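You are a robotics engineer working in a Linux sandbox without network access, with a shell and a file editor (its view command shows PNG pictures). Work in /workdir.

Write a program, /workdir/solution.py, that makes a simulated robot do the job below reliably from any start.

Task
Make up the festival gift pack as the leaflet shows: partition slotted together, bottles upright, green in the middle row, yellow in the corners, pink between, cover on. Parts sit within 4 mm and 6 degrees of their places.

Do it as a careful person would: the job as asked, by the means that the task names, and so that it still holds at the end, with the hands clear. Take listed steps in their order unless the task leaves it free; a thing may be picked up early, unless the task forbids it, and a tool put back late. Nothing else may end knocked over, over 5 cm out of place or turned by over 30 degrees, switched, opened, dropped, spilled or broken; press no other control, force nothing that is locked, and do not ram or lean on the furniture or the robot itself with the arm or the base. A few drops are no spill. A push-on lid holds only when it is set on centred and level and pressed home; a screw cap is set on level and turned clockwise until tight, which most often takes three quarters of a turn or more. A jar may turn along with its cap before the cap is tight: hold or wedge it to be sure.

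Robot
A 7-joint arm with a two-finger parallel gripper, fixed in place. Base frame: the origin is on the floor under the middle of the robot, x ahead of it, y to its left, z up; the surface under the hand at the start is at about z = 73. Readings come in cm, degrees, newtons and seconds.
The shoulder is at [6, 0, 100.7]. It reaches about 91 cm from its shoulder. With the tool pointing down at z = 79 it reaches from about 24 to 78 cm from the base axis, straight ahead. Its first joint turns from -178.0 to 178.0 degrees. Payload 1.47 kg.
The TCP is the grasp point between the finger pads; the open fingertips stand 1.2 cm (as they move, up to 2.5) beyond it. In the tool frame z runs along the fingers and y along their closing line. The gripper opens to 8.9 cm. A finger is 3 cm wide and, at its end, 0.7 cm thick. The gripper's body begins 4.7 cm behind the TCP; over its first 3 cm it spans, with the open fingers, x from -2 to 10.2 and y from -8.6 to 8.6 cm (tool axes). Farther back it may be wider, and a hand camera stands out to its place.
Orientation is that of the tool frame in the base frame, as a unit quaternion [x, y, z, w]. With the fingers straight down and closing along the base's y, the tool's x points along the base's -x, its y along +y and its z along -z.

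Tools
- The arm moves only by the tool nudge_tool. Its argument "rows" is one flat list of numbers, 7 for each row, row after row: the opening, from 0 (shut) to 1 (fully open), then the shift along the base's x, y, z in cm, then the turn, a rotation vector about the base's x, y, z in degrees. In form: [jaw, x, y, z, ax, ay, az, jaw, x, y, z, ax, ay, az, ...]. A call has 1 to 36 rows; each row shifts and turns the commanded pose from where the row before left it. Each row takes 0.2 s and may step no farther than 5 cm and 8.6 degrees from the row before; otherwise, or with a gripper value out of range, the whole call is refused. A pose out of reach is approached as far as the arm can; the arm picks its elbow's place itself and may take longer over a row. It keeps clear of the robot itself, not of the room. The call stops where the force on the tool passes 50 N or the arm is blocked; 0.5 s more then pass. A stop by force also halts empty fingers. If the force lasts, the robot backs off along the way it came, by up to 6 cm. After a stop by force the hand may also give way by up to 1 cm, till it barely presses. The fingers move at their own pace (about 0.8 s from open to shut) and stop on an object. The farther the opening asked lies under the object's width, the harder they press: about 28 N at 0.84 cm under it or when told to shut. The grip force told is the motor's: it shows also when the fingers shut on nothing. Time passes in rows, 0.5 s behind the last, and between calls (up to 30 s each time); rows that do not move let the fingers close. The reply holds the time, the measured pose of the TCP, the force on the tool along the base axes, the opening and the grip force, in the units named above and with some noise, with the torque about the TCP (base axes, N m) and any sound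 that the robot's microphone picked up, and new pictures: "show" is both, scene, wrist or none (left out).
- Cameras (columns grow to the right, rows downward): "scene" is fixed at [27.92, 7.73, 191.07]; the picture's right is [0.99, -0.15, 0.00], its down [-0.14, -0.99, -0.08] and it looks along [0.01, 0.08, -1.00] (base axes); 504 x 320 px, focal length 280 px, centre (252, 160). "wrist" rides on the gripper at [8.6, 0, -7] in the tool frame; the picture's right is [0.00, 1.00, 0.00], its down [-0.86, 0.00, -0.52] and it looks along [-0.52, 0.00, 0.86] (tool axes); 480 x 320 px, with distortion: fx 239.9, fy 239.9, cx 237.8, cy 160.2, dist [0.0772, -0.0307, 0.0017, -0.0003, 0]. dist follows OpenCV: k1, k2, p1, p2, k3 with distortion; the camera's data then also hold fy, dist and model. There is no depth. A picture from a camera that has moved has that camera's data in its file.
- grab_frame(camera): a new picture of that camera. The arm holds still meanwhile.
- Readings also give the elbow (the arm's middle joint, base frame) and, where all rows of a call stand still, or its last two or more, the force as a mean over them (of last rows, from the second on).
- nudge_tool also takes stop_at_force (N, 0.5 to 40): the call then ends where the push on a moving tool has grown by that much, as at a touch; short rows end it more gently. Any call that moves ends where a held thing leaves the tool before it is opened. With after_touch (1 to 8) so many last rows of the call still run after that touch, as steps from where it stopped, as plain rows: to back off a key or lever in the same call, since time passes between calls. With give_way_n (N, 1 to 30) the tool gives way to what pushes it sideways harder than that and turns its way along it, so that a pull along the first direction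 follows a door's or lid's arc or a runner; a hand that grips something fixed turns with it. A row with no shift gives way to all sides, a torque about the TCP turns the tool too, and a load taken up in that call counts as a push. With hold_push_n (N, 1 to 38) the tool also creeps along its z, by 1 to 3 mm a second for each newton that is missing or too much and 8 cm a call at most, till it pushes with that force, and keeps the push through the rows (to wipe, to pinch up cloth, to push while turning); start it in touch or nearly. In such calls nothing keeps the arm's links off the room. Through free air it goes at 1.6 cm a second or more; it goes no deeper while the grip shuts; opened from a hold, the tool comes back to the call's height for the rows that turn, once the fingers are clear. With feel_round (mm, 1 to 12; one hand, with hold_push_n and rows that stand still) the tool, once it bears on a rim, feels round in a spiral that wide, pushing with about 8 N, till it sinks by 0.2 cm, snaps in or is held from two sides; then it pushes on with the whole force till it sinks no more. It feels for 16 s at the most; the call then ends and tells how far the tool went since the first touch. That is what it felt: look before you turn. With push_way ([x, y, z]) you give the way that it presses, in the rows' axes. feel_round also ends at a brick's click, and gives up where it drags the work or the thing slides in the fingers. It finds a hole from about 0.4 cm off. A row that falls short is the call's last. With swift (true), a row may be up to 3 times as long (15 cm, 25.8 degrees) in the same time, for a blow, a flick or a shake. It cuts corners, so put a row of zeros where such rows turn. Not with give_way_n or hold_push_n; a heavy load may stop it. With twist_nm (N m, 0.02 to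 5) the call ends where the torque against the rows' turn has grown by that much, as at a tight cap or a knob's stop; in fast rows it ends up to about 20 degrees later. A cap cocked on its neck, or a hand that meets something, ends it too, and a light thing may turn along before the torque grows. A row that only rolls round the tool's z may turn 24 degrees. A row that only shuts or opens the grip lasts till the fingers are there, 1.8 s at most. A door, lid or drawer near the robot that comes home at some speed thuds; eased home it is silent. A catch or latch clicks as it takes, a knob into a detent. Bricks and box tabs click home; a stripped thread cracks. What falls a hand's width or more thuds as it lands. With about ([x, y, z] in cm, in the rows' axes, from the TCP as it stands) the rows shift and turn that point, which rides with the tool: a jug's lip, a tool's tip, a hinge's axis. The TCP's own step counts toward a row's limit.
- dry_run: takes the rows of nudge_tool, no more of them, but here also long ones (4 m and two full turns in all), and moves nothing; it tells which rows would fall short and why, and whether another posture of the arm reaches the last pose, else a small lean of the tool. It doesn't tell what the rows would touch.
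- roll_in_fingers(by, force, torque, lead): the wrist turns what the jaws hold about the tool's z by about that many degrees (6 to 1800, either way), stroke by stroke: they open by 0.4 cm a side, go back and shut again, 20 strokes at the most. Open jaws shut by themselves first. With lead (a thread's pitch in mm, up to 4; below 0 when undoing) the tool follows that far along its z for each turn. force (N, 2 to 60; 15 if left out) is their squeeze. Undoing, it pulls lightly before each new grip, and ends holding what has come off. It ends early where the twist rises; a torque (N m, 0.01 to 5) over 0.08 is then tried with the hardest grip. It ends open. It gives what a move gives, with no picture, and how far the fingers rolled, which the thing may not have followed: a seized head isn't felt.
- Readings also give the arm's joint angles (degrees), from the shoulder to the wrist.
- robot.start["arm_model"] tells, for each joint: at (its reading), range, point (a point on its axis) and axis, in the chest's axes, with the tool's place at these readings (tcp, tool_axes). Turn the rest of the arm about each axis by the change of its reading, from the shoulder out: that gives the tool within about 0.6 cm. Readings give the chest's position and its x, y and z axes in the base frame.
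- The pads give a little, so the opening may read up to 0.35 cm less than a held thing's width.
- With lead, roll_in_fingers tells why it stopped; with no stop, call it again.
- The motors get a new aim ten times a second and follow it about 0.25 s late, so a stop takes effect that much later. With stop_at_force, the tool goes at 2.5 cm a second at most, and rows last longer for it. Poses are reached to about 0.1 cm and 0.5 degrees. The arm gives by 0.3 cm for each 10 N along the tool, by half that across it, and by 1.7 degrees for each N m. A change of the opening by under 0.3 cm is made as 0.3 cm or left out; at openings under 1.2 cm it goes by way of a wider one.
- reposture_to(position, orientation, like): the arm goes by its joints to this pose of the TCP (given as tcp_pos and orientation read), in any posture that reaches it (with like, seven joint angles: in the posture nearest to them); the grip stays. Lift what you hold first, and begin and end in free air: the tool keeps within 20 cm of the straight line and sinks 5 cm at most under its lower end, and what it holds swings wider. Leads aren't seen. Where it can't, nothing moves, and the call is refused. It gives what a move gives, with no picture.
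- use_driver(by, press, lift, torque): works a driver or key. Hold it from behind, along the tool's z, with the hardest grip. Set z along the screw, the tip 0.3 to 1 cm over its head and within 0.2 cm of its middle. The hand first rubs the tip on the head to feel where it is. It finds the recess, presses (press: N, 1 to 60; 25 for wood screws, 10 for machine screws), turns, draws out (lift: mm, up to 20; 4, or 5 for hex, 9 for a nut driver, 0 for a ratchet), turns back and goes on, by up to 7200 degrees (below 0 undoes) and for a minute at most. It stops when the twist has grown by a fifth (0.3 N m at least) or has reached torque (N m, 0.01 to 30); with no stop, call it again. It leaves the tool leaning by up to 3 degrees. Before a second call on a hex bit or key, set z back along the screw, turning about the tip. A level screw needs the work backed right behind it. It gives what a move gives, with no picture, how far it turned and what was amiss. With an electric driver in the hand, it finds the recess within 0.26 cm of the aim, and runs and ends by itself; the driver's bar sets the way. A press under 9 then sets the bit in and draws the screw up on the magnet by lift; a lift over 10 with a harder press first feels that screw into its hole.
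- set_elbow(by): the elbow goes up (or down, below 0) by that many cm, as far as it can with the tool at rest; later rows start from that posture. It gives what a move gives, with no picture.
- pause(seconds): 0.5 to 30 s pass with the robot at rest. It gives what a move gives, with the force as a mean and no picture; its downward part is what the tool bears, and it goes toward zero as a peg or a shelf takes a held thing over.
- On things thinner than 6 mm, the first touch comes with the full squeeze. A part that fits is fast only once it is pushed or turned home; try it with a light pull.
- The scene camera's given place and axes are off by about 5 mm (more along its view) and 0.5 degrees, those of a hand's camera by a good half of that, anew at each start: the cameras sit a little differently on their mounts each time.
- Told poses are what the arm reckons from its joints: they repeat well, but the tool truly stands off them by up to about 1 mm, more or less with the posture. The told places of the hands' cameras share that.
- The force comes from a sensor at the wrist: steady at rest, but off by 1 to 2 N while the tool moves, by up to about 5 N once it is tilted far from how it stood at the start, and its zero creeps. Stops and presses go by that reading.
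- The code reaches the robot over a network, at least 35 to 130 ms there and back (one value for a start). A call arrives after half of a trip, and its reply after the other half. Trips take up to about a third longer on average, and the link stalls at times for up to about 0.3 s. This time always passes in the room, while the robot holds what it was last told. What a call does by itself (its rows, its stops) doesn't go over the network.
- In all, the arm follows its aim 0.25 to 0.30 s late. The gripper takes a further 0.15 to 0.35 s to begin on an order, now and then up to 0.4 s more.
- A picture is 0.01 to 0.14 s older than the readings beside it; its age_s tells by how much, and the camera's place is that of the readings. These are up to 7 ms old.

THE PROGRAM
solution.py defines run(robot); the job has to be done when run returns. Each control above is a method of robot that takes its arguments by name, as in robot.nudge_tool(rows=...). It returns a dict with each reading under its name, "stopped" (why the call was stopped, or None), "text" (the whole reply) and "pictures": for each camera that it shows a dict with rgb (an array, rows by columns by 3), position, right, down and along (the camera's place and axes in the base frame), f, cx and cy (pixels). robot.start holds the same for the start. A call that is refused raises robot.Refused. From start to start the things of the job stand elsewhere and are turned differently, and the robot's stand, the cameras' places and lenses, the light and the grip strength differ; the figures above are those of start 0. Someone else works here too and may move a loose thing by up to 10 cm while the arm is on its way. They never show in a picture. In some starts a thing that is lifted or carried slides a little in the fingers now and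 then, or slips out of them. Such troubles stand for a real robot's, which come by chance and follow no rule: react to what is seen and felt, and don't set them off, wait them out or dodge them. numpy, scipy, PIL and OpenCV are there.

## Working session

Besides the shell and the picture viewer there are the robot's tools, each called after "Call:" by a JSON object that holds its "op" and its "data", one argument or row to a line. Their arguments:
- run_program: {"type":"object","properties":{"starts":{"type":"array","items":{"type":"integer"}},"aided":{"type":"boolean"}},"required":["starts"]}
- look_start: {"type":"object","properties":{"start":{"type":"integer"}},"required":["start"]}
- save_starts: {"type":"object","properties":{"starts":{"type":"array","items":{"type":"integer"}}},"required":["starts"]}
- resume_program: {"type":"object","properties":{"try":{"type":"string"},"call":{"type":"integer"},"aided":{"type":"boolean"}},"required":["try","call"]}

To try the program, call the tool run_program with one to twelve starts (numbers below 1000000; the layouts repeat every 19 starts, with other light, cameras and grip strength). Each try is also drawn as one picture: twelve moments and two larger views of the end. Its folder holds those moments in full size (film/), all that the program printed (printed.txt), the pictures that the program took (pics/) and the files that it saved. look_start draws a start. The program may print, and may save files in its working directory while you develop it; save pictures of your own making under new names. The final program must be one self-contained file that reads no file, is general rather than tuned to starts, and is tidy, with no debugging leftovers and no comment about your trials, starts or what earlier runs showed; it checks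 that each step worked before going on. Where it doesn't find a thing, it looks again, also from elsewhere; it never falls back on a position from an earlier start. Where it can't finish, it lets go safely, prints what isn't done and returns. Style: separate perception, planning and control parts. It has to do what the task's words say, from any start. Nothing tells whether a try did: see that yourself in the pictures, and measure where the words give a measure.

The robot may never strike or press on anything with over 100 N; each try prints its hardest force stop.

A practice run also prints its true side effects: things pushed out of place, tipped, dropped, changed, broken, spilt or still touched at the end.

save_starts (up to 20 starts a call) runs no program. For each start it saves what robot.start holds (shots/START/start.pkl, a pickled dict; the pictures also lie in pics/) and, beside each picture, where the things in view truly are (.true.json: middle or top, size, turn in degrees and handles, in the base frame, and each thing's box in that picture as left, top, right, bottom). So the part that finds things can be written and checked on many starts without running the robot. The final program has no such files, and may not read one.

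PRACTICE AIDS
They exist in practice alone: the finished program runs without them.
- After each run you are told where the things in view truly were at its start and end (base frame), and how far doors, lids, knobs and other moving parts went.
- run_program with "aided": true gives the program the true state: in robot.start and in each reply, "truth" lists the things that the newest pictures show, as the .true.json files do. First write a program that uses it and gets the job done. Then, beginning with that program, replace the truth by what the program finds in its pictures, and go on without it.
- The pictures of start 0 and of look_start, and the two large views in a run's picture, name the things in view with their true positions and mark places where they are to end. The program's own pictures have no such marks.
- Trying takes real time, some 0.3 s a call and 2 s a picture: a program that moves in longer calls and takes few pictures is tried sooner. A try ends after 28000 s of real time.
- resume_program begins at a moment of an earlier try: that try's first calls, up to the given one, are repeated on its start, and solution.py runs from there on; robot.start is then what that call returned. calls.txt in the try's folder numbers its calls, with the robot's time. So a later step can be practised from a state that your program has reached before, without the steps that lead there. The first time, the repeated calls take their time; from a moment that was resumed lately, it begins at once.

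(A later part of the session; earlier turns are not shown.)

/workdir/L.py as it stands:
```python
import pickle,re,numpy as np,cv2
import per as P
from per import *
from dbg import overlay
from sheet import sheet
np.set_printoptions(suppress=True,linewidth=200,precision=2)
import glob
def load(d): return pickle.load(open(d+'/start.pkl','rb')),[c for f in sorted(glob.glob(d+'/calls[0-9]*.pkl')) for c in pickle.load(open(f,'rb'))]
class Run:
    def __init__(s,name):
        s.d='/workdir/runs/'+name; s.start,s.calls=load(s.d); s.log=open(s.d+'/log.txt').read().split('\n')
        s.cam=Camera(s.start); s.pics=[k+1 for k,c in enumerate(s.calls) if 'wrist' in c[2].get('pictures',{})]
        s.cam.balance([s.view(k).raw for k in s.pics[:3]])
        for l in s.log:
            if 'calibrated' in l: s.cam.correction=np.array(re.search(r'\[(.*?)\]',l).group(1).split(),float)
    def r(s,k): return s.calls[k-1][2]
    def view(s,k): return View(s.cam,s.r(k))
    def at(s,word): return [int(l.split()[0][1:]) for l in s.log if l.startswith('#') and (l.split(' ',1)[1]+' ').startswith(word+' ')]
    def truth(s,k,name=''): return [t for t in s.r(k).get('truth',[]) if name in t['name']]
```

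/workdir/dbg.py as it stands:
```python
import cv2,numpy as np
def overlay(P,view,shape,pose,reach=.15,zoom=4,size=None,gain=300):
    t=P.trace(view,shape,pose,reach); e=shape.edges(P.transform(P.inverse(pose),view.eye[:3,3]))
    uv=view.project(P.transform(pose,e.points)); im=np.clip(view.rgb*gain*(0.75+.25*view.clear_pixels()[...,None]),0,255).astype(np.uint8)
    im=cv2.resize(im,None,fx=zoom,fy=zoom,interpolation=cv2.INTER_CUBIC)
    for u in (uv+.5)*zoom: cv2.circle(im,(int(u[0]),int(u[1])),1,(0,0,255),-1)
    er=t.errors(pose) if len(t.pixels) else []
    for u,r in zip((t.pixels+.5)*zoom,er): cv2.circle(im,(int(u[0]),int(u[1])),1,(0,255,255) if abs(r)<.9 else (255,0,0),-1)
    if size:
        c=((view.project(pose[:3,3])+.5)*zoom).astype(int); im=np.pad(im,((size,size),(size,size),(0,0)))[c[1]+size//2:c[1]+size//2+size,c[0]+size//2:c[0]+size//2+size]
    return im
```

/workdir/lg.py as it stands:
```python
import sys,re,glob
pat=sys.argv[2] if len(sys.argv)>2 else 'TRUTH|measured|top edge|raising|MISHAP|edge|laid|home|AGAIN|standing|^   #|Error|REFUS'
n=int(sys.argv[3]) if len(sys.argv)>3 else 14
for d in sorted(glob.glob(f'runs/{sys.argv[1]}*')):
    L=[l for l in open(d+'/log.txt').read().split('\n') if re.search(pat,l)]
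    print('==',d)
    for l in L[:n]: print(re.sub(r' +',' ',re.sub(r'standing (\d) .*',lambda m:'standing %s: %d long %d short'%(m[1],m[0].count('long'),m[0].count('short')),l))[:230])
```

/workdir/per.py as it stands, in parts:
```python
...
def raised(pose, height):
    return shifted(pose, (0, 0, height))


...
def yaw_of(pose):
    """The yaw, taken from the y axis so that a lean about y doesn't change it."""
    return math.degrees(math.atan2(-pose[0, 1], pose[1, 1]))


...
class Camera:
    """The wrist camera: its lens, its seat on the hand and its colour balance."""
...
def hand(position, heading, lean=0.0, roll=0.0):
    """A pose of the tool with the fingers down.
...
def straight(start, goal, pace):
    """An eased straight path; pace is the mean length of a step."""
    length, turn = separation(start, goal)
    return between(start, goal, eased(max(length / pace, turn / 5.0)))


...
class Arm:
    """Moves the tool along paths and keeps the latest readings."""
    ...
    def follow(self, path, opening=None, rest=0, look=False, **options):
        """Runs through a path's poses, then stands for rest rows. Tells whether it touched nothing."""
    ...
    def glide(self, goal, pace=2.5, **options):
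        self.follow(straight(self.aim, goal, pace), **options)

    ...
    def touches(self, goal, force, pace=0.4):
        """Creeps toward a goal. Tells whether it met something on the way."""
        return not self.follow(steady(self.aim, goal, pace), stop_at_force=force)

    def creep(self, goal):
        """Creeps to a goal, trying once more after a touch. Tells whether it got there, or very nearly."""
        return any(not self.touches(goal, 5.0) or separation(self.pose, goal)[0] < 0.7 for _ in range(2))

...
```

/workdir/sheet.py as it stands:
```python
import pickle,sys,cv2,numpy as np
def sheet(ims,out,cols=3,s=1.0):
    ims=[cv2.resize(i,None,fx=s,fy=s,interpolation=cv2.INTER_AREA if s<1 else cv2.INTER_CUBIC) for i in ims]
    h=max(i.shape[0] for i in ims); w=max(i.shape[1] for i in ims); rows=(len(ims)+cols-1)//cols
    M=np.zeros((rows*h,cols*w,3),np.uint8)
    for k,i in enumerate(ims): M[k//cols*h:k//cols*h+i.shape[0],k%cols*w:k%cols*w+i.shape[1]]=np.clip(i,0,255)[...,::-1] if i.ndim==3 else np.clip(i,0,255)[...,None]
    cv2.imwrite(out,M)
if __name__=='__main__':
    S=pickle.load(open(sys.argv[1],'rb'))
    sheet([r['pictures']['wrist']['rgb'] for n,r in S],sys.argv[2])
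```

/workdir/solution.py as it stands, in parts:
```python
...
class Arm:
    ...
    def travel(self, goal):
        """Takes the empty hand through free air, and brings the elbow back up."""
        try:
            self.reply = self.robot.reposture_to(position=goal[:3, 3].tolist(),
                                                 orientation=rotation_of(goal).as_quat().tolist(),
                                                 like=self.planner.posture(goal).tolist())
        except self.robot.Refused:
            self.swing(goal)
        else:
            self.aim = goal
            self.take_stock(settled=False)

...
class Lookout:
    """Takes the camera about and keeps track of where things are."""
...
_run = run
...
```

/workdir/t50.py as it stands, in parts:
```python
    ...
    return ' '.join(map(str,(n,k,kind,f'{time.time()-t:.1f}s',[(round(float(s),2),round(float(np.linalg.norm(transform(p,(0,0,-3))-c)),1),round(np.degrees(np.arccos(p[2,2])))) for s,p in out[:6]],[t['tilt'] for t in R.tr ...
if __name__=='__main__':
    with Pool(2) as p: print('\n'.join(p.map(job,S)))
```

Call:
{"op": "run_program", "data": {
  "starts": [3,6,11,12,4,7],
  "aided": true
}}

```text
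start 3: the program ran to its end; ended at 843 s after 377 calls; force stops 0; side effects: none; picture: runs/030_start3/film.png
truly, at the start (base frame, cm): gift pack base middle [32.9, 51.5, 76.0], turned 107.0 degrees; gift pack cover middle [14.8, 80.3, 79.5], turned -39.0 degrees; long partition strip middle [6.6, 70.1, 76.8], turned -39.0 degrees; long partition strip middle [8.0, 71.9, 76.8], turned -39.0 degrees; short partition strip middle [2.3, 64.7, 76.8], turned -39.0 degrees; short partition strip middle [3.7, 66.5, 76.8], turned -39.0 degrees; short partition strip middle [5.2, 68.3, 76.8], turned -39.0 degrees; mango sherbet bottle middle [44.6, 20.2, 80.0], turned 20.0 degrees; rose sherbet bottle middle [50.6, 13.6, 80.0], turned 57.0 degrees; rose sherbet bottle middle [56.5, 18.4, 80.0], turned 39.0 degrees; mango sherbet bottle middle [51.4, 24.6, 80.0], turned 48.0 degrees; khus sherbet bottle middle [40.4, 26.0, 80.0], turned 12.0 degrees; khus sherbet bottle middle [46.3, 30.8, 80.0], turned 57.0 degrees; khus sherbet bottle middle [52.2, 35.6, 80.0], turned 39.0 degrees; khus sherbet bottle middle [56.5, 40.9, 80.0], turned -122.0 degrees; mango sherbet bottle middle [57.1, 31.4, 80.0], turned -140.0 degrees
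truly, at the end (base frame, cm): gift pack base middle [32.9, 51.5, 76.0], turned 107.0 degrees; gift pack cover middle [14.9, 80.4, 79.5], turned -39.0 degrees; long partition strip middle [35.4, 52.2, 76.8], turned -73.0 degrees; long partition strip middle [30.4, 50.6, 76.8], turned -73.0 degrees; short partition strip middle [32.9, 51.5, 76.8], turned -163.0 degrees; short partition strip middle [34.5, 46.4, 76.8], turned -163.0 degrees; short partition strip middle [31.3, 56.4, 76.8], turned -163.0 degrees; mango sherbet bottle middle [44.6, 20.2, 80.0], turned 20.0 degrees; rose sherbet bottle middle [50.6, 13.6, 80.0], turned 57.0 degrees; rose sherbet bottle middle [56.5, 18.4, 80.0], turned 39.0 degrees; mango sherbet bottle middle [51.4, 24.6, 80.0], turned 48.0 degrees; khus sherbet bottle middle [40.4, 26.0, 80.0], turned 12.0 degrees; khus sherbet bottle middle [46.3, 30.8, 80.0], turned 57.0 degrees; khus sherbet bottle middle [52.2, 35.6, 80.0], turned 39.0 degrees; khus sherbet bottle middle [56.5, 40.9, 80.0], turned -122.0 degrees; mango sherbet bottle middle [57.1, 31.4, 80.0], turned -140.0 degrees
long strip: the part slipped out of the fingers
long strip: the part slipped out of the fingers
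long strip: the part slipped out of the fingers
short strip: the part slipped out of the fingers
short strip: the part slipped out of the fingers
short strip: the part slipped out of the fingers
short strip: the part slipped out of the fingers
short strip: the part slipped out of the fingers
The gift pack is made up.

start 6: the program ran to its end; ended at 695 s after 261 calls; force stops 0; side effects: none; picture: runs/030_start6/film.png
truly, at the start (base frame, cm): gift pack base middle [33.3, 37.3, 76.0], turned 41.0 degrees; gift pack cover middle [15.6, 65.8, 79.5], turned -45.0 degrees; long partition strip middle [6.3, 56.6, 76.8], turned -45.0 degrees; long partition strip middle [7.9, 58.2, 76.8], turned -45.0 degrees; short partition strip middle [1.4, 51.7, 76.8], turned -45.0 degrees; short partition strip middle [3.0, 53.3, 76.8], turned -45.0 degrees; short partition strip middle [4.7, 55.0, 76.8], turned -45.0 degrees; mango sherbet bottle middle [47.6, 6.8, 80.0], turned 74.0 degrees; rose sherbet bottle middle [53.9, -0.4, 80.0], turned 155.0 degrees; rose sherbet bottle middle [58.6, 7.0, 80.0], turned 47.0 degrees; mango sherbet bottle middle [52.7, 12.4, 80.0], turned 56.0 degrees; khus sherbet bottle middle [41.7, 12.2, 80.0], turned 20.0 degrees; khus sherbet bottle middle [46.8, 17.8, 80.0], turned 65.0 degrees; khus sherbet bottle middle [51.9, 23.4, 80.0], turned 47.0 degrees; khus sherbet bottle middle [57.1, 29.0, 80.0], turned 29.0 degrees; mango sherbet bottle middle [57.8, 18.0, 80.0], turned 38.0 degrees
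truly, at the end (base frame, cm): gift pack base middle [33.3, 37.3, 76.0], turned 41.0 degrees; gift pack cover middle [12.8, 68.9, 79.5], turned -45.0 degrees; long partition strip middle [31.5, 39.3, 76.8], turned -139.0 degrees; long partition strip middle [21.5, 48.5, 73.6], turned -119.0 degrees; short partition strip middle [1.4, 51.8, 76.8], turned -45.0 degrees; short partition strip middle [3.0, 53.4, 76.8], turned -45.0 degrees; short partition strip middle [4.6, 55.0, 76.8], turned -45.0 degrees; mango sherbet bottle middle [47.6, 6.8, 80.0], turned 74.0 degrees; rose sherbet bottle middle [53.9, -0.4, 80.0], turned 155.0 degrees; rose sherbet bottle middle [58.6, 7.0, 80.0], turned 47.0 degrees; mango sherbet bottle middle [52.7, 12.4, 80.0], turned 56.0 degrees; khus sherbet bottle middle [41.7, 12.2, 80.0], turned 20.0 degrees; khus sherbet bottle middle [46.8, 17.8, 80.0], turned 65.0 degrees; khus sherbet bottle middle [51.9, 23.4, 80.0], turned 47.0 degrees; khus sherbet bottle middle [57.1, 29.0, 80.0], turned 29.0 degrees; mango sherbet bottle middle [57.8, 18.0, 80.0], turned 38.0 degrees
long strip: the part slipped out of the fingers
long strip: the part slipped out of the fingers
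long strip: the part slipped out of the fingers
long strip: the fingers had no room round the fallen strip
long strip: the arm was stopped: stopped in row 2: the held thing left the tool; the commanded pose is now the measured one
long strip: the arm was stopped: stopped in row 4: the held thing left the tool; the commanded pose is now the measured one
Stopped: a strip has fallen where the fingers cannot get round it.
Not put in place: long strip, short strip, short strip, short strip, green bottle, green bottle, green bottle, green bottle, pink bottle, pink bottle, pink bottle, pink bottle, yellow bottle, yellow bottle, yellow bottle, yellow bottle, cover

start 11: the program ran to its end; ended at 673 s after 279 calls; force stops 0; side effects: none; picture: runs/030_start11/film.png
truly, at the start (base frame, cm): gift pack base middle [34.8, 30.1, 76.0], turned 4.0 degrees; gift pack cover middle [22.2, 59.7, 79.5], turned -43.0 degrees; long partition strip middle [13.2, 50.1, 76.8], turned -43.0 degrees; long partition strip middle [14.8, 51.8, 76.8], turned -43.0 degrees; short partition strip middle [8.5, 45.1, 76.8], turned -43.0 degrees; short partition strip middle [10.1, 46.8, 76.8], turned -43.0 degrees; short partition strip middle [11.7, 48.5, 76.8], turned -43.0 degrees; mango sherbet bottle middle [55.1, -2.1, 80.0], turned -60.0 degrees; rose sherbet bottle middle [64.1, -8.8, 80.0], turned 49.0 degrees; rose sherbet bottle middle [68.3, -2.2, 80.0], turned 46.0 degrees; mango sherbet bottle middle [62.6, 3.4, 80.0], turned 55.0 degrees; khus sherbet bottle middle [50.1, 3.1, 80.0], turned 121.0 degrees; khus sherbet bottle middle [56.9, 9.0, 80.0], turned 64.0 degrees; khus sherbet bottle middle [62.2, 14.4, 80.0], turned 46.0 degrees; khus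 sherbet bottle middle [67.5, 19.8, 80.0], turned 28.0 degrees; mango sherbet bottle middle [67.9, 8.8, 80.0], turned 37.0 degrees
truly, at the end (base frame, cm): gift pack base middle [34.8, 30.1, 76.0], turned 4.0 degrees; gift pack cover middle [18.4, 63.2, 79.5], turned -43.0 degrees; long partition strip middle [34.6, 32.7, 76.8], turned -176.0 degrees; long partition strip middle [35.0, 27.4, 76.8], turned -176.0 degrees; short partition strip middle [34.8, 30.0, 76.8], turned -86.0 degrees; short partition strip middle [30.6, 43.7, 77.0], turned -58.0 degrees; short partition strip middle [11.7, 48.4, 76.8], turned -43.0 degrees; mango sherbet bottle middle [55.1, -2.1, 80.0], turned -60.0 degrees; rose sherbet bottle middle [64.1, -8.8, 80.0], turned 49.0 degrees; rose sherbet bottle middle [68.3, -2.2, 80.0], turned 46.0 degrees; mango sherbet bottle middle [62.6, 3.4, 80.0], turned 55.0 degrees; khus sherbet bottle middle [50.1, 3.1, 80.0], turned 121.0 degrees; khus sherbet bottle middle [56.9, 9.0, 80.0], turned 64.0 degrees; khus sherbet bottle middle [62.2, 14.4, 80.0], turned 46.0 degrees; khus sherbet bottle middle [67.5, 19.8, 80.0], turned 28.0 degrees; mango sherbet bottle middle [67.9, 8.8, 80.0], turned 37.0 degrees
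long strip: the part slipped out of the fingers
long strip: the part slipped out of the fingers
long strip: the fingers had no room round the fallen strip
short strip: the part slipped out of the fingers
short strip: the part slipped out of the fingers
Stopped: a strip has fallen where the fingers cannot get round it.
Not put in place: short strip, short strip, green bottle, green bottle, green bottle, green bottle, pink bottle, pink bottle, pink bottle, pink bottle, yellow bottle, yellow bottle, yellow bottle, yellow bottle, cover

start 12: the program ran to its end; ended at 350 s after 139 calls; force stops 0; side effects: none; picture: runs/030_start12/film.png
truly, at the start (base frame, cm): gift pack base middle [35.6, 47.2, 76.0], turned -163.0 degrees; gift pack cover middle [21.2, 74.5, 79.5], turned -50.0 degrees; long partition strip middle [11.2, 66.1, 76.8], turned -50.0 degrees; long partition strip middle [13.0, 67.5, 76.8], turned -50.0 degrees; short partition strip middle [5.9, 61.6, 76.8], turned -50.0 degrees; short partition strip middle [7.7, 63.1, 76.8], turned -50.0 degrees; short partition strip middle [9.4, 64.6, 76.8], turned -50.0 degrees; mango sherbet bottle middle [45.9, 17.7, 80.0], turned 81.0 degrees; rose sherbet bottle middle [52.4, 10.6, 80.0], turned -129.0 degrees; rose sherbet bottle middle [58.4, 17.2, 80.0], turned 38.0 degrees; mango sherbet bottle middle [53.5, 23.5, 80.0], turned 47.0 degrees; khus sherbet bottle middle [42.6, 25.1, 80.0], turned 11.0 degrees; khus sherbet bottle middle [48.6, 29.8, 80.0], turned 56.0 degrees; khus sherbet bottle middle [54.6, 34.5, 80.0], turned 38.0 degrees; khus sherbet bottle middle [60.6, 39.1, 80.0], turned 20.0 degrees; mango sherbet bottle middle [59.5, 28.2, 80.0], turned 29.0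 degrees
truly, at the end (base frame, cm): gift pack base middle [35.6, 47.2, 76.0], turned -163.0 degrees; gift pack cover middle [17.8, 78.5, 79.5], turned -50.0 degrees; long partition strip middle [34.8, 49.7, 76.8], turned -163.0 degrees; long partition strip middle [27.7, 59.4, 73.7], turned -154.0 degrees; short partition strip middle [5.9, 61.6, 76.8], turned -50.0 degrees; short partition strip middle [7.7, 63.1, 76.8], turned -50.0 degrees; short partition strip middle [9.4, 64.6, 76.8], turned -50.0 degrees; mango sherbet bottle middle [45.9, 17.7, 80.0], turned 81.0 degrees; rose sherbet bottle middle [52.4, 10.6, 80.0], turned -129.0 degrees; rose sherbet bottle middle [58.4, 17.2, 80.0], turned 38.0 degrees; mango sherbet bottle middle [53.5, 23.5, 80.0], turned 47.0 degrees; khus sherbet bottle middle [42.6, 25.1, 80.0], turned 11.0 degrees; khus sherbet bottle middle [48.6, 29.8, 80.0], turned 56.0 degrees; khus sherbet bottle middle [54.6, 34.5, 80.0], turned 38.0 degrees; khus sherbet bottle middle [60.6, 39.1, 80.0], turned 20.0 degrees; mango sherbet bottle middle [59.5, 28.2, 80.0], turned 29.0 degrees
long strip: the part slipped out of the fingers
long strip: the part slipped out of the fingers
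long strip: the fingers had no room round the fallen strip
Stopped: a strip has fallen where the fingers cannot get round it.
Not put in place: long strip, short strip, short strip, short strip, green bottle, green bottle, green bottle, green bottle, pink bottle, pink bottle, pink bottle, pink bottle, yellow bottle, yellow bottle, yellow bottle, yellow bottle, cover

start 4: the program ran to its end; ended at 160 s after 59 calls; force stops 0; side effects: none; picture: runs/030_start4/film.png
truly, at the start (base frame, cm): gift pack base middle [30.3, 38.8, 76.0], turned -145.0 degrees; gift pack cover middle [18.5, 64.2, 79.5], turned -47.0 degrees; long partition strip middle [8.8, 55.4, 76.8], turned -47.0 degrees; long partition strip middle [10.5, 56.9, 76.8], turned -47.0 degrees; short partition strip middle [3.8, 50.7, 76.8], turned -47.0 degrees; short partition strip middle [5.4, 52.2, 76.8], turned -47.0 degrees; short partition strip middle [7.1, 53.8, 76.8], turned -47.0 degrees; mango sherbet bottle middle [53.8, -0.3, 80.0], turned 82.0 degrees; rose sherbet bottle middle [60.3, -4.9, 80.0], turned 73.0 degrees; rose sherbet bottle middle [64.7, 1.4, 80.0], turned 55.0 degrees; mango sherbet bottle middle [58.1, 5.9, 80.0], turned 64.0 degrees; khus sherbet bottle middle [47.2, 4.2, 80.0], turned 28.0 degrees; khus sherbet bottle middle [51.5, 10.5, 80.0], turned 73.0 degrees; khus sherbet bottle middle [55.8, 16.7, 80.0], turned 55.0 degrees; khus sherbet bottle middle [60.2, 23.0, 80.0], turned 37.0 degrees; mango sherbet bottle middle [62.4, 12.2, 80.0], turned 46.0 degrees
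truly, at the end (base frame, cm): gift pack base middle [30.3, 38.8, 76.0], turned -145.0 degrees; gift pack cover middle [18.5, 64.2, 79.5], turned -47.0 degrees; long partition strip middle [29.8, 40.7, 77.0], turned -106.0 degrees; long partition strip middle [10.5, 56.9, 76.8], turned -47.0 degrees; short partition strip middle [3.8, 50.7, 76.8], turned -47.0 degrees; short partition strip middle [5.4, 52.2, 76.8], turned -47.0 degrees; short partition strip middle [7.1, 53.8, 76.8], turned -47.0 degrees; mango sherbet bottle middle [53.8, -0.3, 80.0], turned 82.0 degrees; rose sherbet bottle middle [60.3, -4.9, 80.0], turned 73.0 degrees; rose sherbet bottle middle [64.7, 1.4, 80.0], turned 55.0 degrees; mango sherbet bottle middle [58.1, 5.9, 80.0], turned 64.0 degrees; khus sherbet bottle middle [47.2, 4.2, 80.0], turned 28.0 degrees; khus sherbet bottle middle [51.5, 10.5, 80.0], turned 73.0 degrees; khus sherbet bottle middle [55.8, 16.7, 80.0], turned 55.0 degrees; khus sherbet bottle middle [60.2, 23.0, 80.0], turned 37.0 degrees; mango sherbet bottle middle [62.4, 12.2, 80.0], turned 46.0 degrees
long strip: the part slipped out of the fingers
Stopped: a strip has fallen where the fingers cannot get round it.
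Not put in place: long strip, long strip, short strip, short strip, short strip, green bottle, green bottle, green bottle, green bottle, pink bottle, pink bottle, pink bottle, pink bottle, yellow bottle, yellow bottle, yellow bottle, yellow bottle, cover

start 7: the program ran to its end; ended at 1151 s after 458 calls; force stops 0; side effects: none; picture: runs/030_start7/film.png
truly, at the start (base frame, cm): gift pack base middle [40.9, 34.5, 76.0], turned -134.0 degrees; gift pack cover middle [28.0, 64.9, 79.5], turned -63.0 degrees; long partition strip middle [16.3, 58.9, 76.8], turned -63.0 degrees; long partition strip middle [18.4, 60.0, 76.8], turned -63.0 degrees; short partition strip middle [10.2, 55.8, 76.8], turned -63.0 degrees; short partition strip middle [12.3, 56.8, 76.8], turned -63.0 degrees; short partition strip middle [14.3, 57.9, 76.8], turned -63.0 degrees; mango sherbet bottle middle [57.6, 4.7, 80.0], turned -44.0 degrees; rose sherbet bottle middle [63.5, 0.8, 80.0], turned 59.0 degrees; rose sherbet bottle middle [69.3, 5.8, 80.0], turned 41.0 degrees; mango sherbet bottle middle [64.0, 11.9, 80.0], turned 50.0 degrees; khus sherbet bottle middle [53.0, 12.9, 80.0], turned 14.0 degrees; khus sherbet bottle middle [58.7, 17.9, 80.0], turned 59.0 degrees; khus sherbet bottle middle [64.5, 22.9, 80.0], turned 41.0 degrees; khus sherbet bottle middle [70.2, 27.9, 80.0], turned 23.0 degrees; mango sherbet bottle middle [69.7, 16.9, 80.0], turned 32.0 degrees
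truly, at the end (base frame, cm): gift pack base middle [40.9, 34.5, 76.0], turned -134.0 degrees; gift pack cover middle [29.9, 66.3, 79.5], turned -61.0 degrees; long partition strip middle [38.9, 36.3, 76.8], turned -134.0 degrees; long partition strip middle [42.8, 32.7, 76.8], turned -133.0 degrees; short partition strip middle [10.0, 56.6, 74.9], turned -62.0 degrees; short partition strip middle [14.4, 58.0, 76.8], turned -62.0 degrees; short partition strip middle [16.4, 59.1, 76.8], turned -62.0 degrees; mango sherbet bottle middle [57.6, 4.7, 80.0], turned -44.0 degrees; rose sherbet bottle middle [63.5, 0.8, 80.0], turned 59.0 degrees; rose sherbet bottle middle [69.3, 5.8, 80.0], turned 41.0 degrees; mango sherbet bottle middle [64.0, 11.9, 80.0], turned 50.0 degrees; khus sherbet bottle middle [53.0, 12.9, 80.0], turned 14.0 degrees; khus sherbet bottle middle [58.7, 17.9, 80.0], turned 59.0 degrees; khus sherbet bottle middle [64.5, 22.9, 80.0], turned 41.0 degrees; khus sherbet bottle middle [70.2, 27.9, 80.0], turned 23.0 degrees; mango sherbet bottle middle [69.7, 16.9, 80.0], turned 32.0 degrees
long strip: the part slipped out of the fingers
long strip: no long strip stands free in the rack
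long strip: the part slipped out of the fingers
short strip: the part slipped out of the fingers
short strip: the arm was stopped: stopped in row 5: the held thing left the tool; the commanded pose is now the measured one
short strip: the arm fell short of its aim
short strip: the arm fell short of its aim
short strip: the arm fell short of its aim
short strip: the arm fell short of its aim
short strip: the arm was stopped: stopped in row 2: the held thing left the tool; the commanded pose is now the measured one
short strip: the arm was stopped: stopped in row 6: the held thing left the tool; the commanded pose is now the measured one
Stopped: the short strip could not be put in its place.
Not put in place: short strip, short strip, short strip, green bottle, green bottle, green bottle, green bottle, pink bottle, pink bottle, pink bottle, pink bottle, yellow bottle, yellow bottle, yellow bottle, yellow bottle, cover
```

```bash
cd /workdir; for s in 6 11 12 4 7; do python lg.py 030_start$s 'TRUTH|edge|SLIDE|SHIFT|MISHAP|raising|laid|measured|DROPP' 99 | tail -n 13 | sed 's/sd \[.*//; s/np.float64//; s/, aside.*//' | cut -c1-170; echo; done
```

```text
#151 SHIFT COVER 4.10
#160 MISHAP the fingers had no room round the fallen strip
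#168 TRUTH ((long (22.10 48.20 73.60) -122.00 85))
#191 measured 0.79 79.80 [22.16 48.2 73.4 ] <[19.65 49.75 73.93] yaw -129.5 tilt 79.8> [[19.63 49.76 74.02] yaw -126.4 tilt 79.8 sup 0.43 n 218 
#197 edge touch {'hold_push_n': 4.0} 8 -7.56 [-0.02 0.16 0.16] [-0.63 -1.67 3.4 ]
#198 MISHAP the arm was stopped: stopped in row 2: the held thing left the tool; the commanded pose is now the measured one
#206 TRUTH ((long (22.00 48.40 73.60) -121.00 85))
#229 measured 0.80 79.39 [22.02 48.36 73.41] <[19.47 49.85 73.96] yaw -127.3 tilt 79.4> [[19.46 49.86 74.05] yaw -125.5 tilt 79.4 sup 0.45 n 234 
#235 edge touch {'hold_push_n': 4.0} 8 -7.56 [ 0.03 -0.03 0.25] [-0.6 -1.49 3.95]
#236 MISHAP the arm was stopped: stopped in row 4: the held thing left the tool; the commanded pose is now the measured one
#244 TRUTH ((long (21.50 48.50 73.60) -119.00 85))
#260 measured 0.78 -79.91 [21.55 48.52 73.44] <[18.97 49.96 73.96] yaw 53.6 tilt 79.9> [[18.94 49.97 74.07] yaw 54.7 tilt 79.9 sup 0.45 n 230 
#260 SLIDE None None

#187 DROPPED 4 (8.51 45.10 88.26)
#187 MISHAP the part slipped out of the fingers
#195 TRUTH ((short (8.70 44.60 77.80) -42.00 8))
#211 measured 0.30 1.24 [ 8.75 44.67 77.68] <[ 8.94 44.41 80.66] yaw -42.4 tilt 6.0> [[ 8.97 44.43 80.77] yaw -41.8 tilt 7.5 sup 0.96 n 365 
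#211 raising <[ 8.97 44.43 80.77] yaw -41.8 tilt 7.5> 1.32 lean 0 depth 1.70 askew 0.00 along 0.00 0.95
#220 laid [ 0.02 -0. -0.18]
#246 DROPPED 7 (30.61 39.05 94.92)
#246 MISHAP the part slipped out of the fingers
#254 TRUTH ((short (30.60 43.70 77.00) -58.00 92))
#270 measured 0.89 -91.11 [30.59 43.62 76.86] <[33.14 45.19 76.8 ] yaw -150.9 tilt 89.0> [[33.1 45.24 76.97] yaw -150.9 tilt 88.9 sup 0.50 n 197 
#276 edge touch {'hold_push_n': 4.0} 16 0.00 [ 0.14 0. -1.09] [-0.46 1.83 2.85]
#277 edges 5.20 [-0.46 2.25 3.1 ] [ 0.17 0.02 -1.06]
#278 SLIDE None None

== runs/030_start12
#27 DROPPED 4 (11.07 66.01 88.18)
#27 MISHAP the part slipped out of the fingers
#35 TRUTH ()
#75 DROPPED 12 (31.29 51.72 95.52)
#75 MISHAP the part slipped out of the fingers
#83 TRUTH ((long (27.70 59.40 73.70) -154.00 95))
#105 measured 0.74 -99.04 [27.56 59.4 73.63] <[28.86 56.73 73.16] yaw 37.9 tilt 81.0> [[28.87 56.74 73.48] yaw 34.3 tilt 81.0 sup 0.47 n 246 
#105 SHIFT COVER 5.28
#115 MISHAP the fingers had no room round the fallen strip
#123 TRUTH ((long (27.70 59.40 73.70) -154.00 95))
#138 measured 0.75 -98.25 [27.57 59.39 73.58] <[28.88 56.72 73.15] yaw 37.8 tilt 81.8> [[28.88 56.74 73.51] yaw 32.8 tilt 81.7 sup 0.48 n 255 
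#138 SLIDE None None

== runs/030_start4
#28 DROPPED 9 (22.87 46.79 95.05)
#28 MISHAP the part slipped out of the fingers
#36 TRUTH ((long (29.80 40.70 77.00) -106.00 105))
#58 measured 0.84 -105.38 [29.73 40.68 76.91] <[32.56 40.07 76.13] yaw 34.7 tilt 75.0> [[32.57 40.03 76.31] yaw 35.6 tilt 75.0 sup 0.51 n 256 
#58 SLIDE None None

#373 measured 0.79 -120.89 [ 9.15 55.69 74.46] <[ 6.88 54.48 72.92] yaw -61.7 tilt 59.1> [[ 6.98 54.53 72.73] yaw -61.5 tilt 59.1 sup 0.23 n 89 
#379 edge touch {'hold_push_n': 4.0} 0 0.00 [ 0.16 0.01 -0.05] [ 0.49 -0.92 3.8 ]
#380 edges 5.21 [ 0.42 -0.06 4.52] [ 0.08 0.05 -0.03]
#381 SLIDE [-9.57 10.22 0. ] Grip(turn=180, lean=0, depth=-0.8, opening=0.0, along=(0.0)
#387 MISHAP the arm fell short of its aim
#395 TRUTH ((short (9.10 56.00 74.60) -62.00 120))
#411 measured 0.78 -120.98 [ 9.17 56.09 74.49] <[ 6.9 54.89 72.94] yaw -62.0 tilt 59.0> [[ 7.04 54.97 72.63] yaw -59.5 tilt 59.0 sup 0.27 n 102 
#417 edge touch {'hold_push_n': 4.0} 0 0.00 [ 0.17 0. -0.06] [ 0.84 -1.08 3.71]
#418 MISHAP the arm was stopped: stopped in row 2: the held thing left the tool; the commanded pose is now the measured one
#426 TRUTH ((short (9.50 56.20 74.70) -62.00 121))
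#442 measured 0.80 123.35 [ 9.52 56.3 74.61] <[ 7.31 55.11 72.96] yaw 117.4 tilt 56.7> [[ 7.44 55.18 72.75] yaw 119.7 tilt 56.7 sup 0.23 n 92 
#448 edge touch {'hold_push_n': 4.0} 0 0.00 [ 0.14 -0.05 -0.08] [ 0.25 -0.81 3.43]
#449 MISHAP the arm was stopped: stopped in row 6: the held thing left the tool; the commanded pose is now the measured one
```

```bash
cd /workdir; cat per.py > solution.py; cat >> solution.py <<'E'
def run(robot):
    cam=Camera.__new__(Camera)
    arm=Arm(robot,None,None); arm.opening=6.9
    def say(w): print(w,arm.reply['tcp_pos'],np.round(arm.force,1),arm.reply['torque'],arm.gap,arm.reply['gripper_force'])
    p=arm.pose; lvl=hand((35.35,62.5,76.5),yaw_of(p))
    arm.glide(raised(lvl,4),rest=2); arm.creep(lvl); say('over')
    print(arm.touches(raised(lvl,-2.5),3.0,0.15)); say('touch')
    arm.follow([arm.aim],rest=8,hold_push_n=4.0); say('push')
    arm.follow([arm.aim],5.2,rest=5,hold_push_n=4.0); say('shut')
    arm.follow(straight(arm.aim,raised(arm.aim,1.5),0.4)); say('up')
    arm.follow(straight(arm.aim,raised(arm.aim,8),1.0),0.0,rest=2,look=True); say('up')
E
```

```text
(no output)
```

Call:
{"op": "resume_program", "data": {
  "try": "028_start12",
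  "call": 235,
  "aided": true
}}

```text
start 12: the program ran to its end; ended at 648 s after 7 calls; force stops 0; side effects: gift long is still touched; picture: runs/031_start12/film.png
truly, at the start (base frame, cm): gift pack base middle [35.6, 47.2, 76.0], turned -163.0 degrees; gift pack cover middle [21.2, 74.5, 79.5], turned -50.0 degrees; long partition strip middle [11.2, 66.1, 76.8], turned -50.0 degrees; long partition strip middle [13.0, 67.5, 76.8], turned -50.0 degrees; short partition strip middle [5.9, 61.6, 76.8], turned -50.0 degrees; short partition strip middle [7.7, 63.1, 76.8], turned -50.0 degrees; short partition strip middle [9.4, 64.6, 76.8], turned -50.0 degrees; mango sherbet bottle middle [45.9, 17.7, 80.0], turned 81.0 degrees; rose sherbet bottle middle [52.4, 10.6, 80.0], turned -129.0 degrees; rose sherbet bottle middle [58.4, 17.2, 80.0], turned 38.0 degrees; mango sherbet bottle middle [53.5, 23.5, 80.0], turned 47.0 degrees; khus sherbet bottle middle [42.6, 25.1, 80.0], turned 11.0 degrees; khus sherbet bottle middle [48.6, 29.8, 80.0], turned 56.0 degrees; khus sherbet bottle middle [54.6, 34.5, 80.0], turned 38.0 degrees; khus sherbet bottle middle [60.6, 39.1, 80.0], turned 20.0 degrees; mango sherbet bottle middle [59.5, 28.2, 80.0], turned 29.0 degrees
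truly, at the end (base frame, cm): gift pack base middle [35.6, 47.2, 76.0], turned -163.0 degrees; gift pack cover middle [18.1, 78.3, 79.5], turned -50.0 degrees; long partition strip middle [34.9, 49.7, 76.8], turned -163.0 degrees; long partition strip middle [40.5, 65.1, 82.3], turned -152.0 degrees; short partition strip middle [5.9, 61.6, 76.8], turned -50.0 degrees; short partition strip middle [7.7, 63.1, 76.8], turned -50.0 degrees; short partition strip middle [9.4, 64.6, 76.8], turned -50.0 degrees; mango sherbet bottle middle [45.9, 17.7, 80.0], turned 81.0 degrees; rose sherbet bottle middle [52.4, 10.6, 80.0], turned -129.0 degrees; rose sherbet bottle middle [58.4, 17.2, 80.0], turned 38.0 degrees; mango sherbet bottle middle [53.5, 23.5, 80.0], turned 47.0 degrees; khus sherbet bottle middle [42.6, 25.1, 80.0], turned 11.0 degrees; khus sherbet bottle middle [48.6, 29.8, 80.0], turned 56.0 degrees; khus sherbet bottle middle [54.6, 34.5, 80.0], turned 38.0 degrees; khus sherbet bottle middle [60.6, 39.1, 80.0], turned 20.0 degrees; mango sherbet bottle middle [59.5, 28.2, 80.0], turned 29.0 degrees
over [35.4, 62.52, 76.49] [-0.4 -0.2 -0.4] [0.04, -0.06, 0.0] 6.88 0.1
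True
touch [35.39, 62.55, 74.93] [-1.1 -0.3  0.4] [0.11, -0.11, -0.01] 6.88 0.1
push [35.42, 62.6, 74.89] [-1.4  0.3  3.5] [0.03, -0.06, -0.04] 6.88 0.0
shut [35.53, 62.58, 75.08] [-0.5 -0.3  4.8] [0.06, 0.05, 0.02] 6.02 27.4
up [35.4, 62.48, 76.2] [-0.6 -0.6 -0.6] [0.09, -0.07, -0.01] 6.02 27.2
up [35.45, 62.51, 84.22] [-0.5 -0.6 -0.5] [0.1, -0.06, -0.01] 6.02 27.2
```

```bash
cd /workdir; cat show.py; python - <<'E'
from L import *
ims=[]
for name,k in (('030_start11',270),('030_start4',58),('030_start12',138),('030_start6',260),('030_start7',373)):
    R=Run(name); ks=[p for p in R.pics if p<=k][-5:]
    ims.append([R.r(ks[j])['pictures']['wrist']['rgb'][...,::-1] for j in (0,)])
ims=[i[0] for i in ims]+[np.zeros_like(ims[0][0])]
cv2.imwrite('v/a.png',np.vstack([np.hstack(ims[:3]),np.hstack(ims[3:])]))
E
```

```text
import sys
from L import *
R=Run(sys.argv[1]); ks=[]
for a in sys.argv[2].split(','):
    if '-' in a: x,y=map(int,a.split('-')); ks+=[k for k in R.pics if x<=k<=y]
    else: ks.append(int(a))
ims=[]
for k in ks:
    im=np.ascontiguousarray(np.clip(R.view(k).rgb*320,0,255).astype(np.uint8)); cv2.putText(im,str(k),(4,20),0,.7,(255,0,0),2); ims.append(im)
sheet(ims,'v/a.png',int(sys.argv[3]) if len(sys.argv)>3 else 4,float(sys.argv[4]) if len(sys.argv)>4 else .8)
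```

View /workdir/v/a.png

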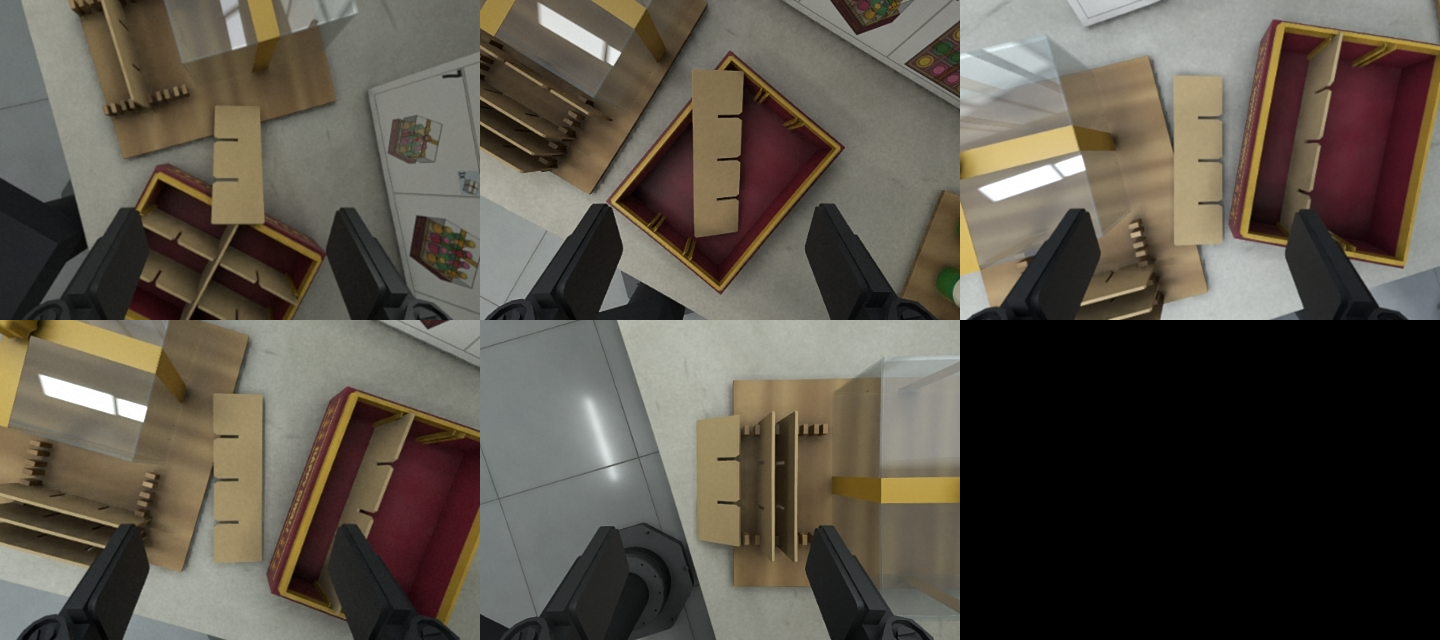

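```bash
cd /workdir; cat t52.py | head -40; grep -n "def note" -A3 src/z_dev.py
```

```text
from L import *
import time
R=Run('024_start8'); pl=Planner(R.start,R.cam)
cover=frame((61.3,47.9,82.8),78.3); n=unit(-11.7); base=frame((56.9,15.6,79),-16); cover=nearest_way_round(cover,pl.bearing(cover[:3,3])+90)
def at(gap,z,roll=0): return frame(cover[:3,3]-(8.8+gap)*n+[0,0,z-82.8],78.3)@rolled(roll)
for gap,roll,z,nb in ((2.0,0,79.8,[6.6]),(1.65,0,79.8,[6.6]),(4.3,0,79.8,[2,6.6]),(3.95,0,79.8,[2,6.6]),(4.65,0,79.8,[2,6.6]),(2.5,30,80.6,[2,6.6]),(6.2,-30,80.6,[2,6.6]),(0.15,20,81.2,[6.6]),(6.4,-52,79.0,[6.6,8.9]),(2,3,80.9,[6.6]),(2.2,-90,82.95,[2,6.6]),(14,-90,73.15,[2,6.6])):
    t=time.time(); part=at(gap,z,roll)
    ob=Obstacles([(frame((0,0,75.3)),(99,99)),(cover,COVER_HALF)]+[(at(g,79.8),(10.35 if g<5 else 7.7,0.15)) for g in nb])
    g=ob.choose(pl.rack_grips(part,leaflet()[0],base) if roll==0 else pl.face_grips(part,'long',cover),part)
    print(gap,roll,g and ' '.join(f'{k} {v:.2f}' for k,v in vars(g).items() if k!='lead_in'),g and g.lead_in and (g.lead_in[0].depth,g.lead_in[0].askew),f'{time.time()-t:.1f}s')
15:def note(*words):
16-    _LOG.append(f"#{len(_CALLS)} " + ' '.join(_fmt(w) for w in words))
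17-class _Spy:
18-    def __init__(s, robot): s._r = robot; s.start = robot.start; s.Refused = robot.Refused
```

```bash
cd /workdir; nproc; cat > replay.py <<'E'
"""dev: replays a run's own program on its recorded replies, and collects the fallen strips' states"""
import sys,pickle,glob,os,importlib.util,copy,io,contextlib
from multiprocessing import Pool
def states(d):
    sp=importlib.util.spec_from_file_location('m',d+'/solution.py'); m=importlib.util.module_from_spec(sp); sys.modules['m']=m; sp.loader.exec_module(m)
    start=pickle.load(open(d+'/start.pkl','rb')); calls=[c for f in sorted(glob.glob(d+'/calls[0-9]*.pkl')) for c in pickle.load(open(f,'rb'))]
    class End(BaseException): pass
    class Fake:
        Refused=type('Refused',(Exception,),{}); k=0
        def __getattr__(s,name):
            def g(**k):
                if s.k>=len(calls): raise End
                if calls[s.k][0]!=name:
                    if name=='reposture_to': raise s.Refused
                    raise End
                s.k+=1; return calls[s.k-1][2]
            return g
    f=Fake(); f.start=start; out=[]
    old=m.Lookout.seek_fallen_strip
    def new(L,kind,count):
        p=old(L,kind,count)
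        if p is not None:
            out.append(dict(name=os.path.basename(d),call=f.k,part=p,kind=kind,table=L.table,base=L.base,rack=L.rack,cover=L.cover,crate=L.crate,racked=L.racked,slotted=len(L.slotted),start={k:v for k,v in start.items()},correction=L.camera.correction))
        return p
    m.Lookout.seek_fallen_strip=new
    try:
        with contextlib.redirect_stdout(io.StringIO()): m._run(f)
    except End: pass
    except Exception as e: print(d,repr(e))
    return out
if __name__=='__main__':
    ds=[d for a in sys.argv[1:] for d in sorted(glob.glob(f'runs/{a}_*')) if os.path.exists(d+'/start.pkl')]
    os.makedirs('states',exist_ok=True)
    with Pool(4) as p:
        for d,o in zip(ds,p.imap(states,ds)): pickle.dump(o,open('states/'+os.path.basename(d)+'.pkl','wb')); print(d,len(o),end='; ')
E
export OMP_NUM_THREADS=1 OPENBLAS_NUM_THREADS=1; time python replay.py 025 026 027 028 030
```

```text
2
Still running in the background as job /tmp/bash_jobs.1000/4a831bd94b56 (pid 5656).
```

```bash
cd /workdir; ls states; cat /tmp/bash_jobs.1000/4a831bd94b56/stdout; ps aux --sort=-%cpu | head -6 | cut -c1-150; free -g; ls -d runs/02[5-8]_* runs/030_* | wc -l
```

```text
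025_start0.pkl
025_start1.pkl
025_start11.pkl
025_start12.pkl
025_start14.pkl
025_start2.pkl
025_start3.pkl
025_start4.pkl
025_start5.pkl
025_start6.pkl
025_start7.pkl
025_start8.pkl
026_start0.pkl
026_start11.pkl
026_start12.pkl
026_start2.pkl
026_start3.pkl
026_start4.pkl
026_start6.pkl
026_start7.pkl
027_start1.pkl
027_start11.pkl
027_start12.pkl
2
USER       PID %CPU %MEM    VSZ   RSS TTY      STAT START   TIME COMMAND
root         1  0.6  0.3  66124 14168 ?        S<Ll 01:09   2:02 /process_api --firecracker-init --addr 0.0.0.0:2024 --max-ws-buffer-size 32768 --bloc
               total        used        free      shared  buff/cache   available
Mem:               3           1           1           0           0           2
Swap:              0           0           0
37
```

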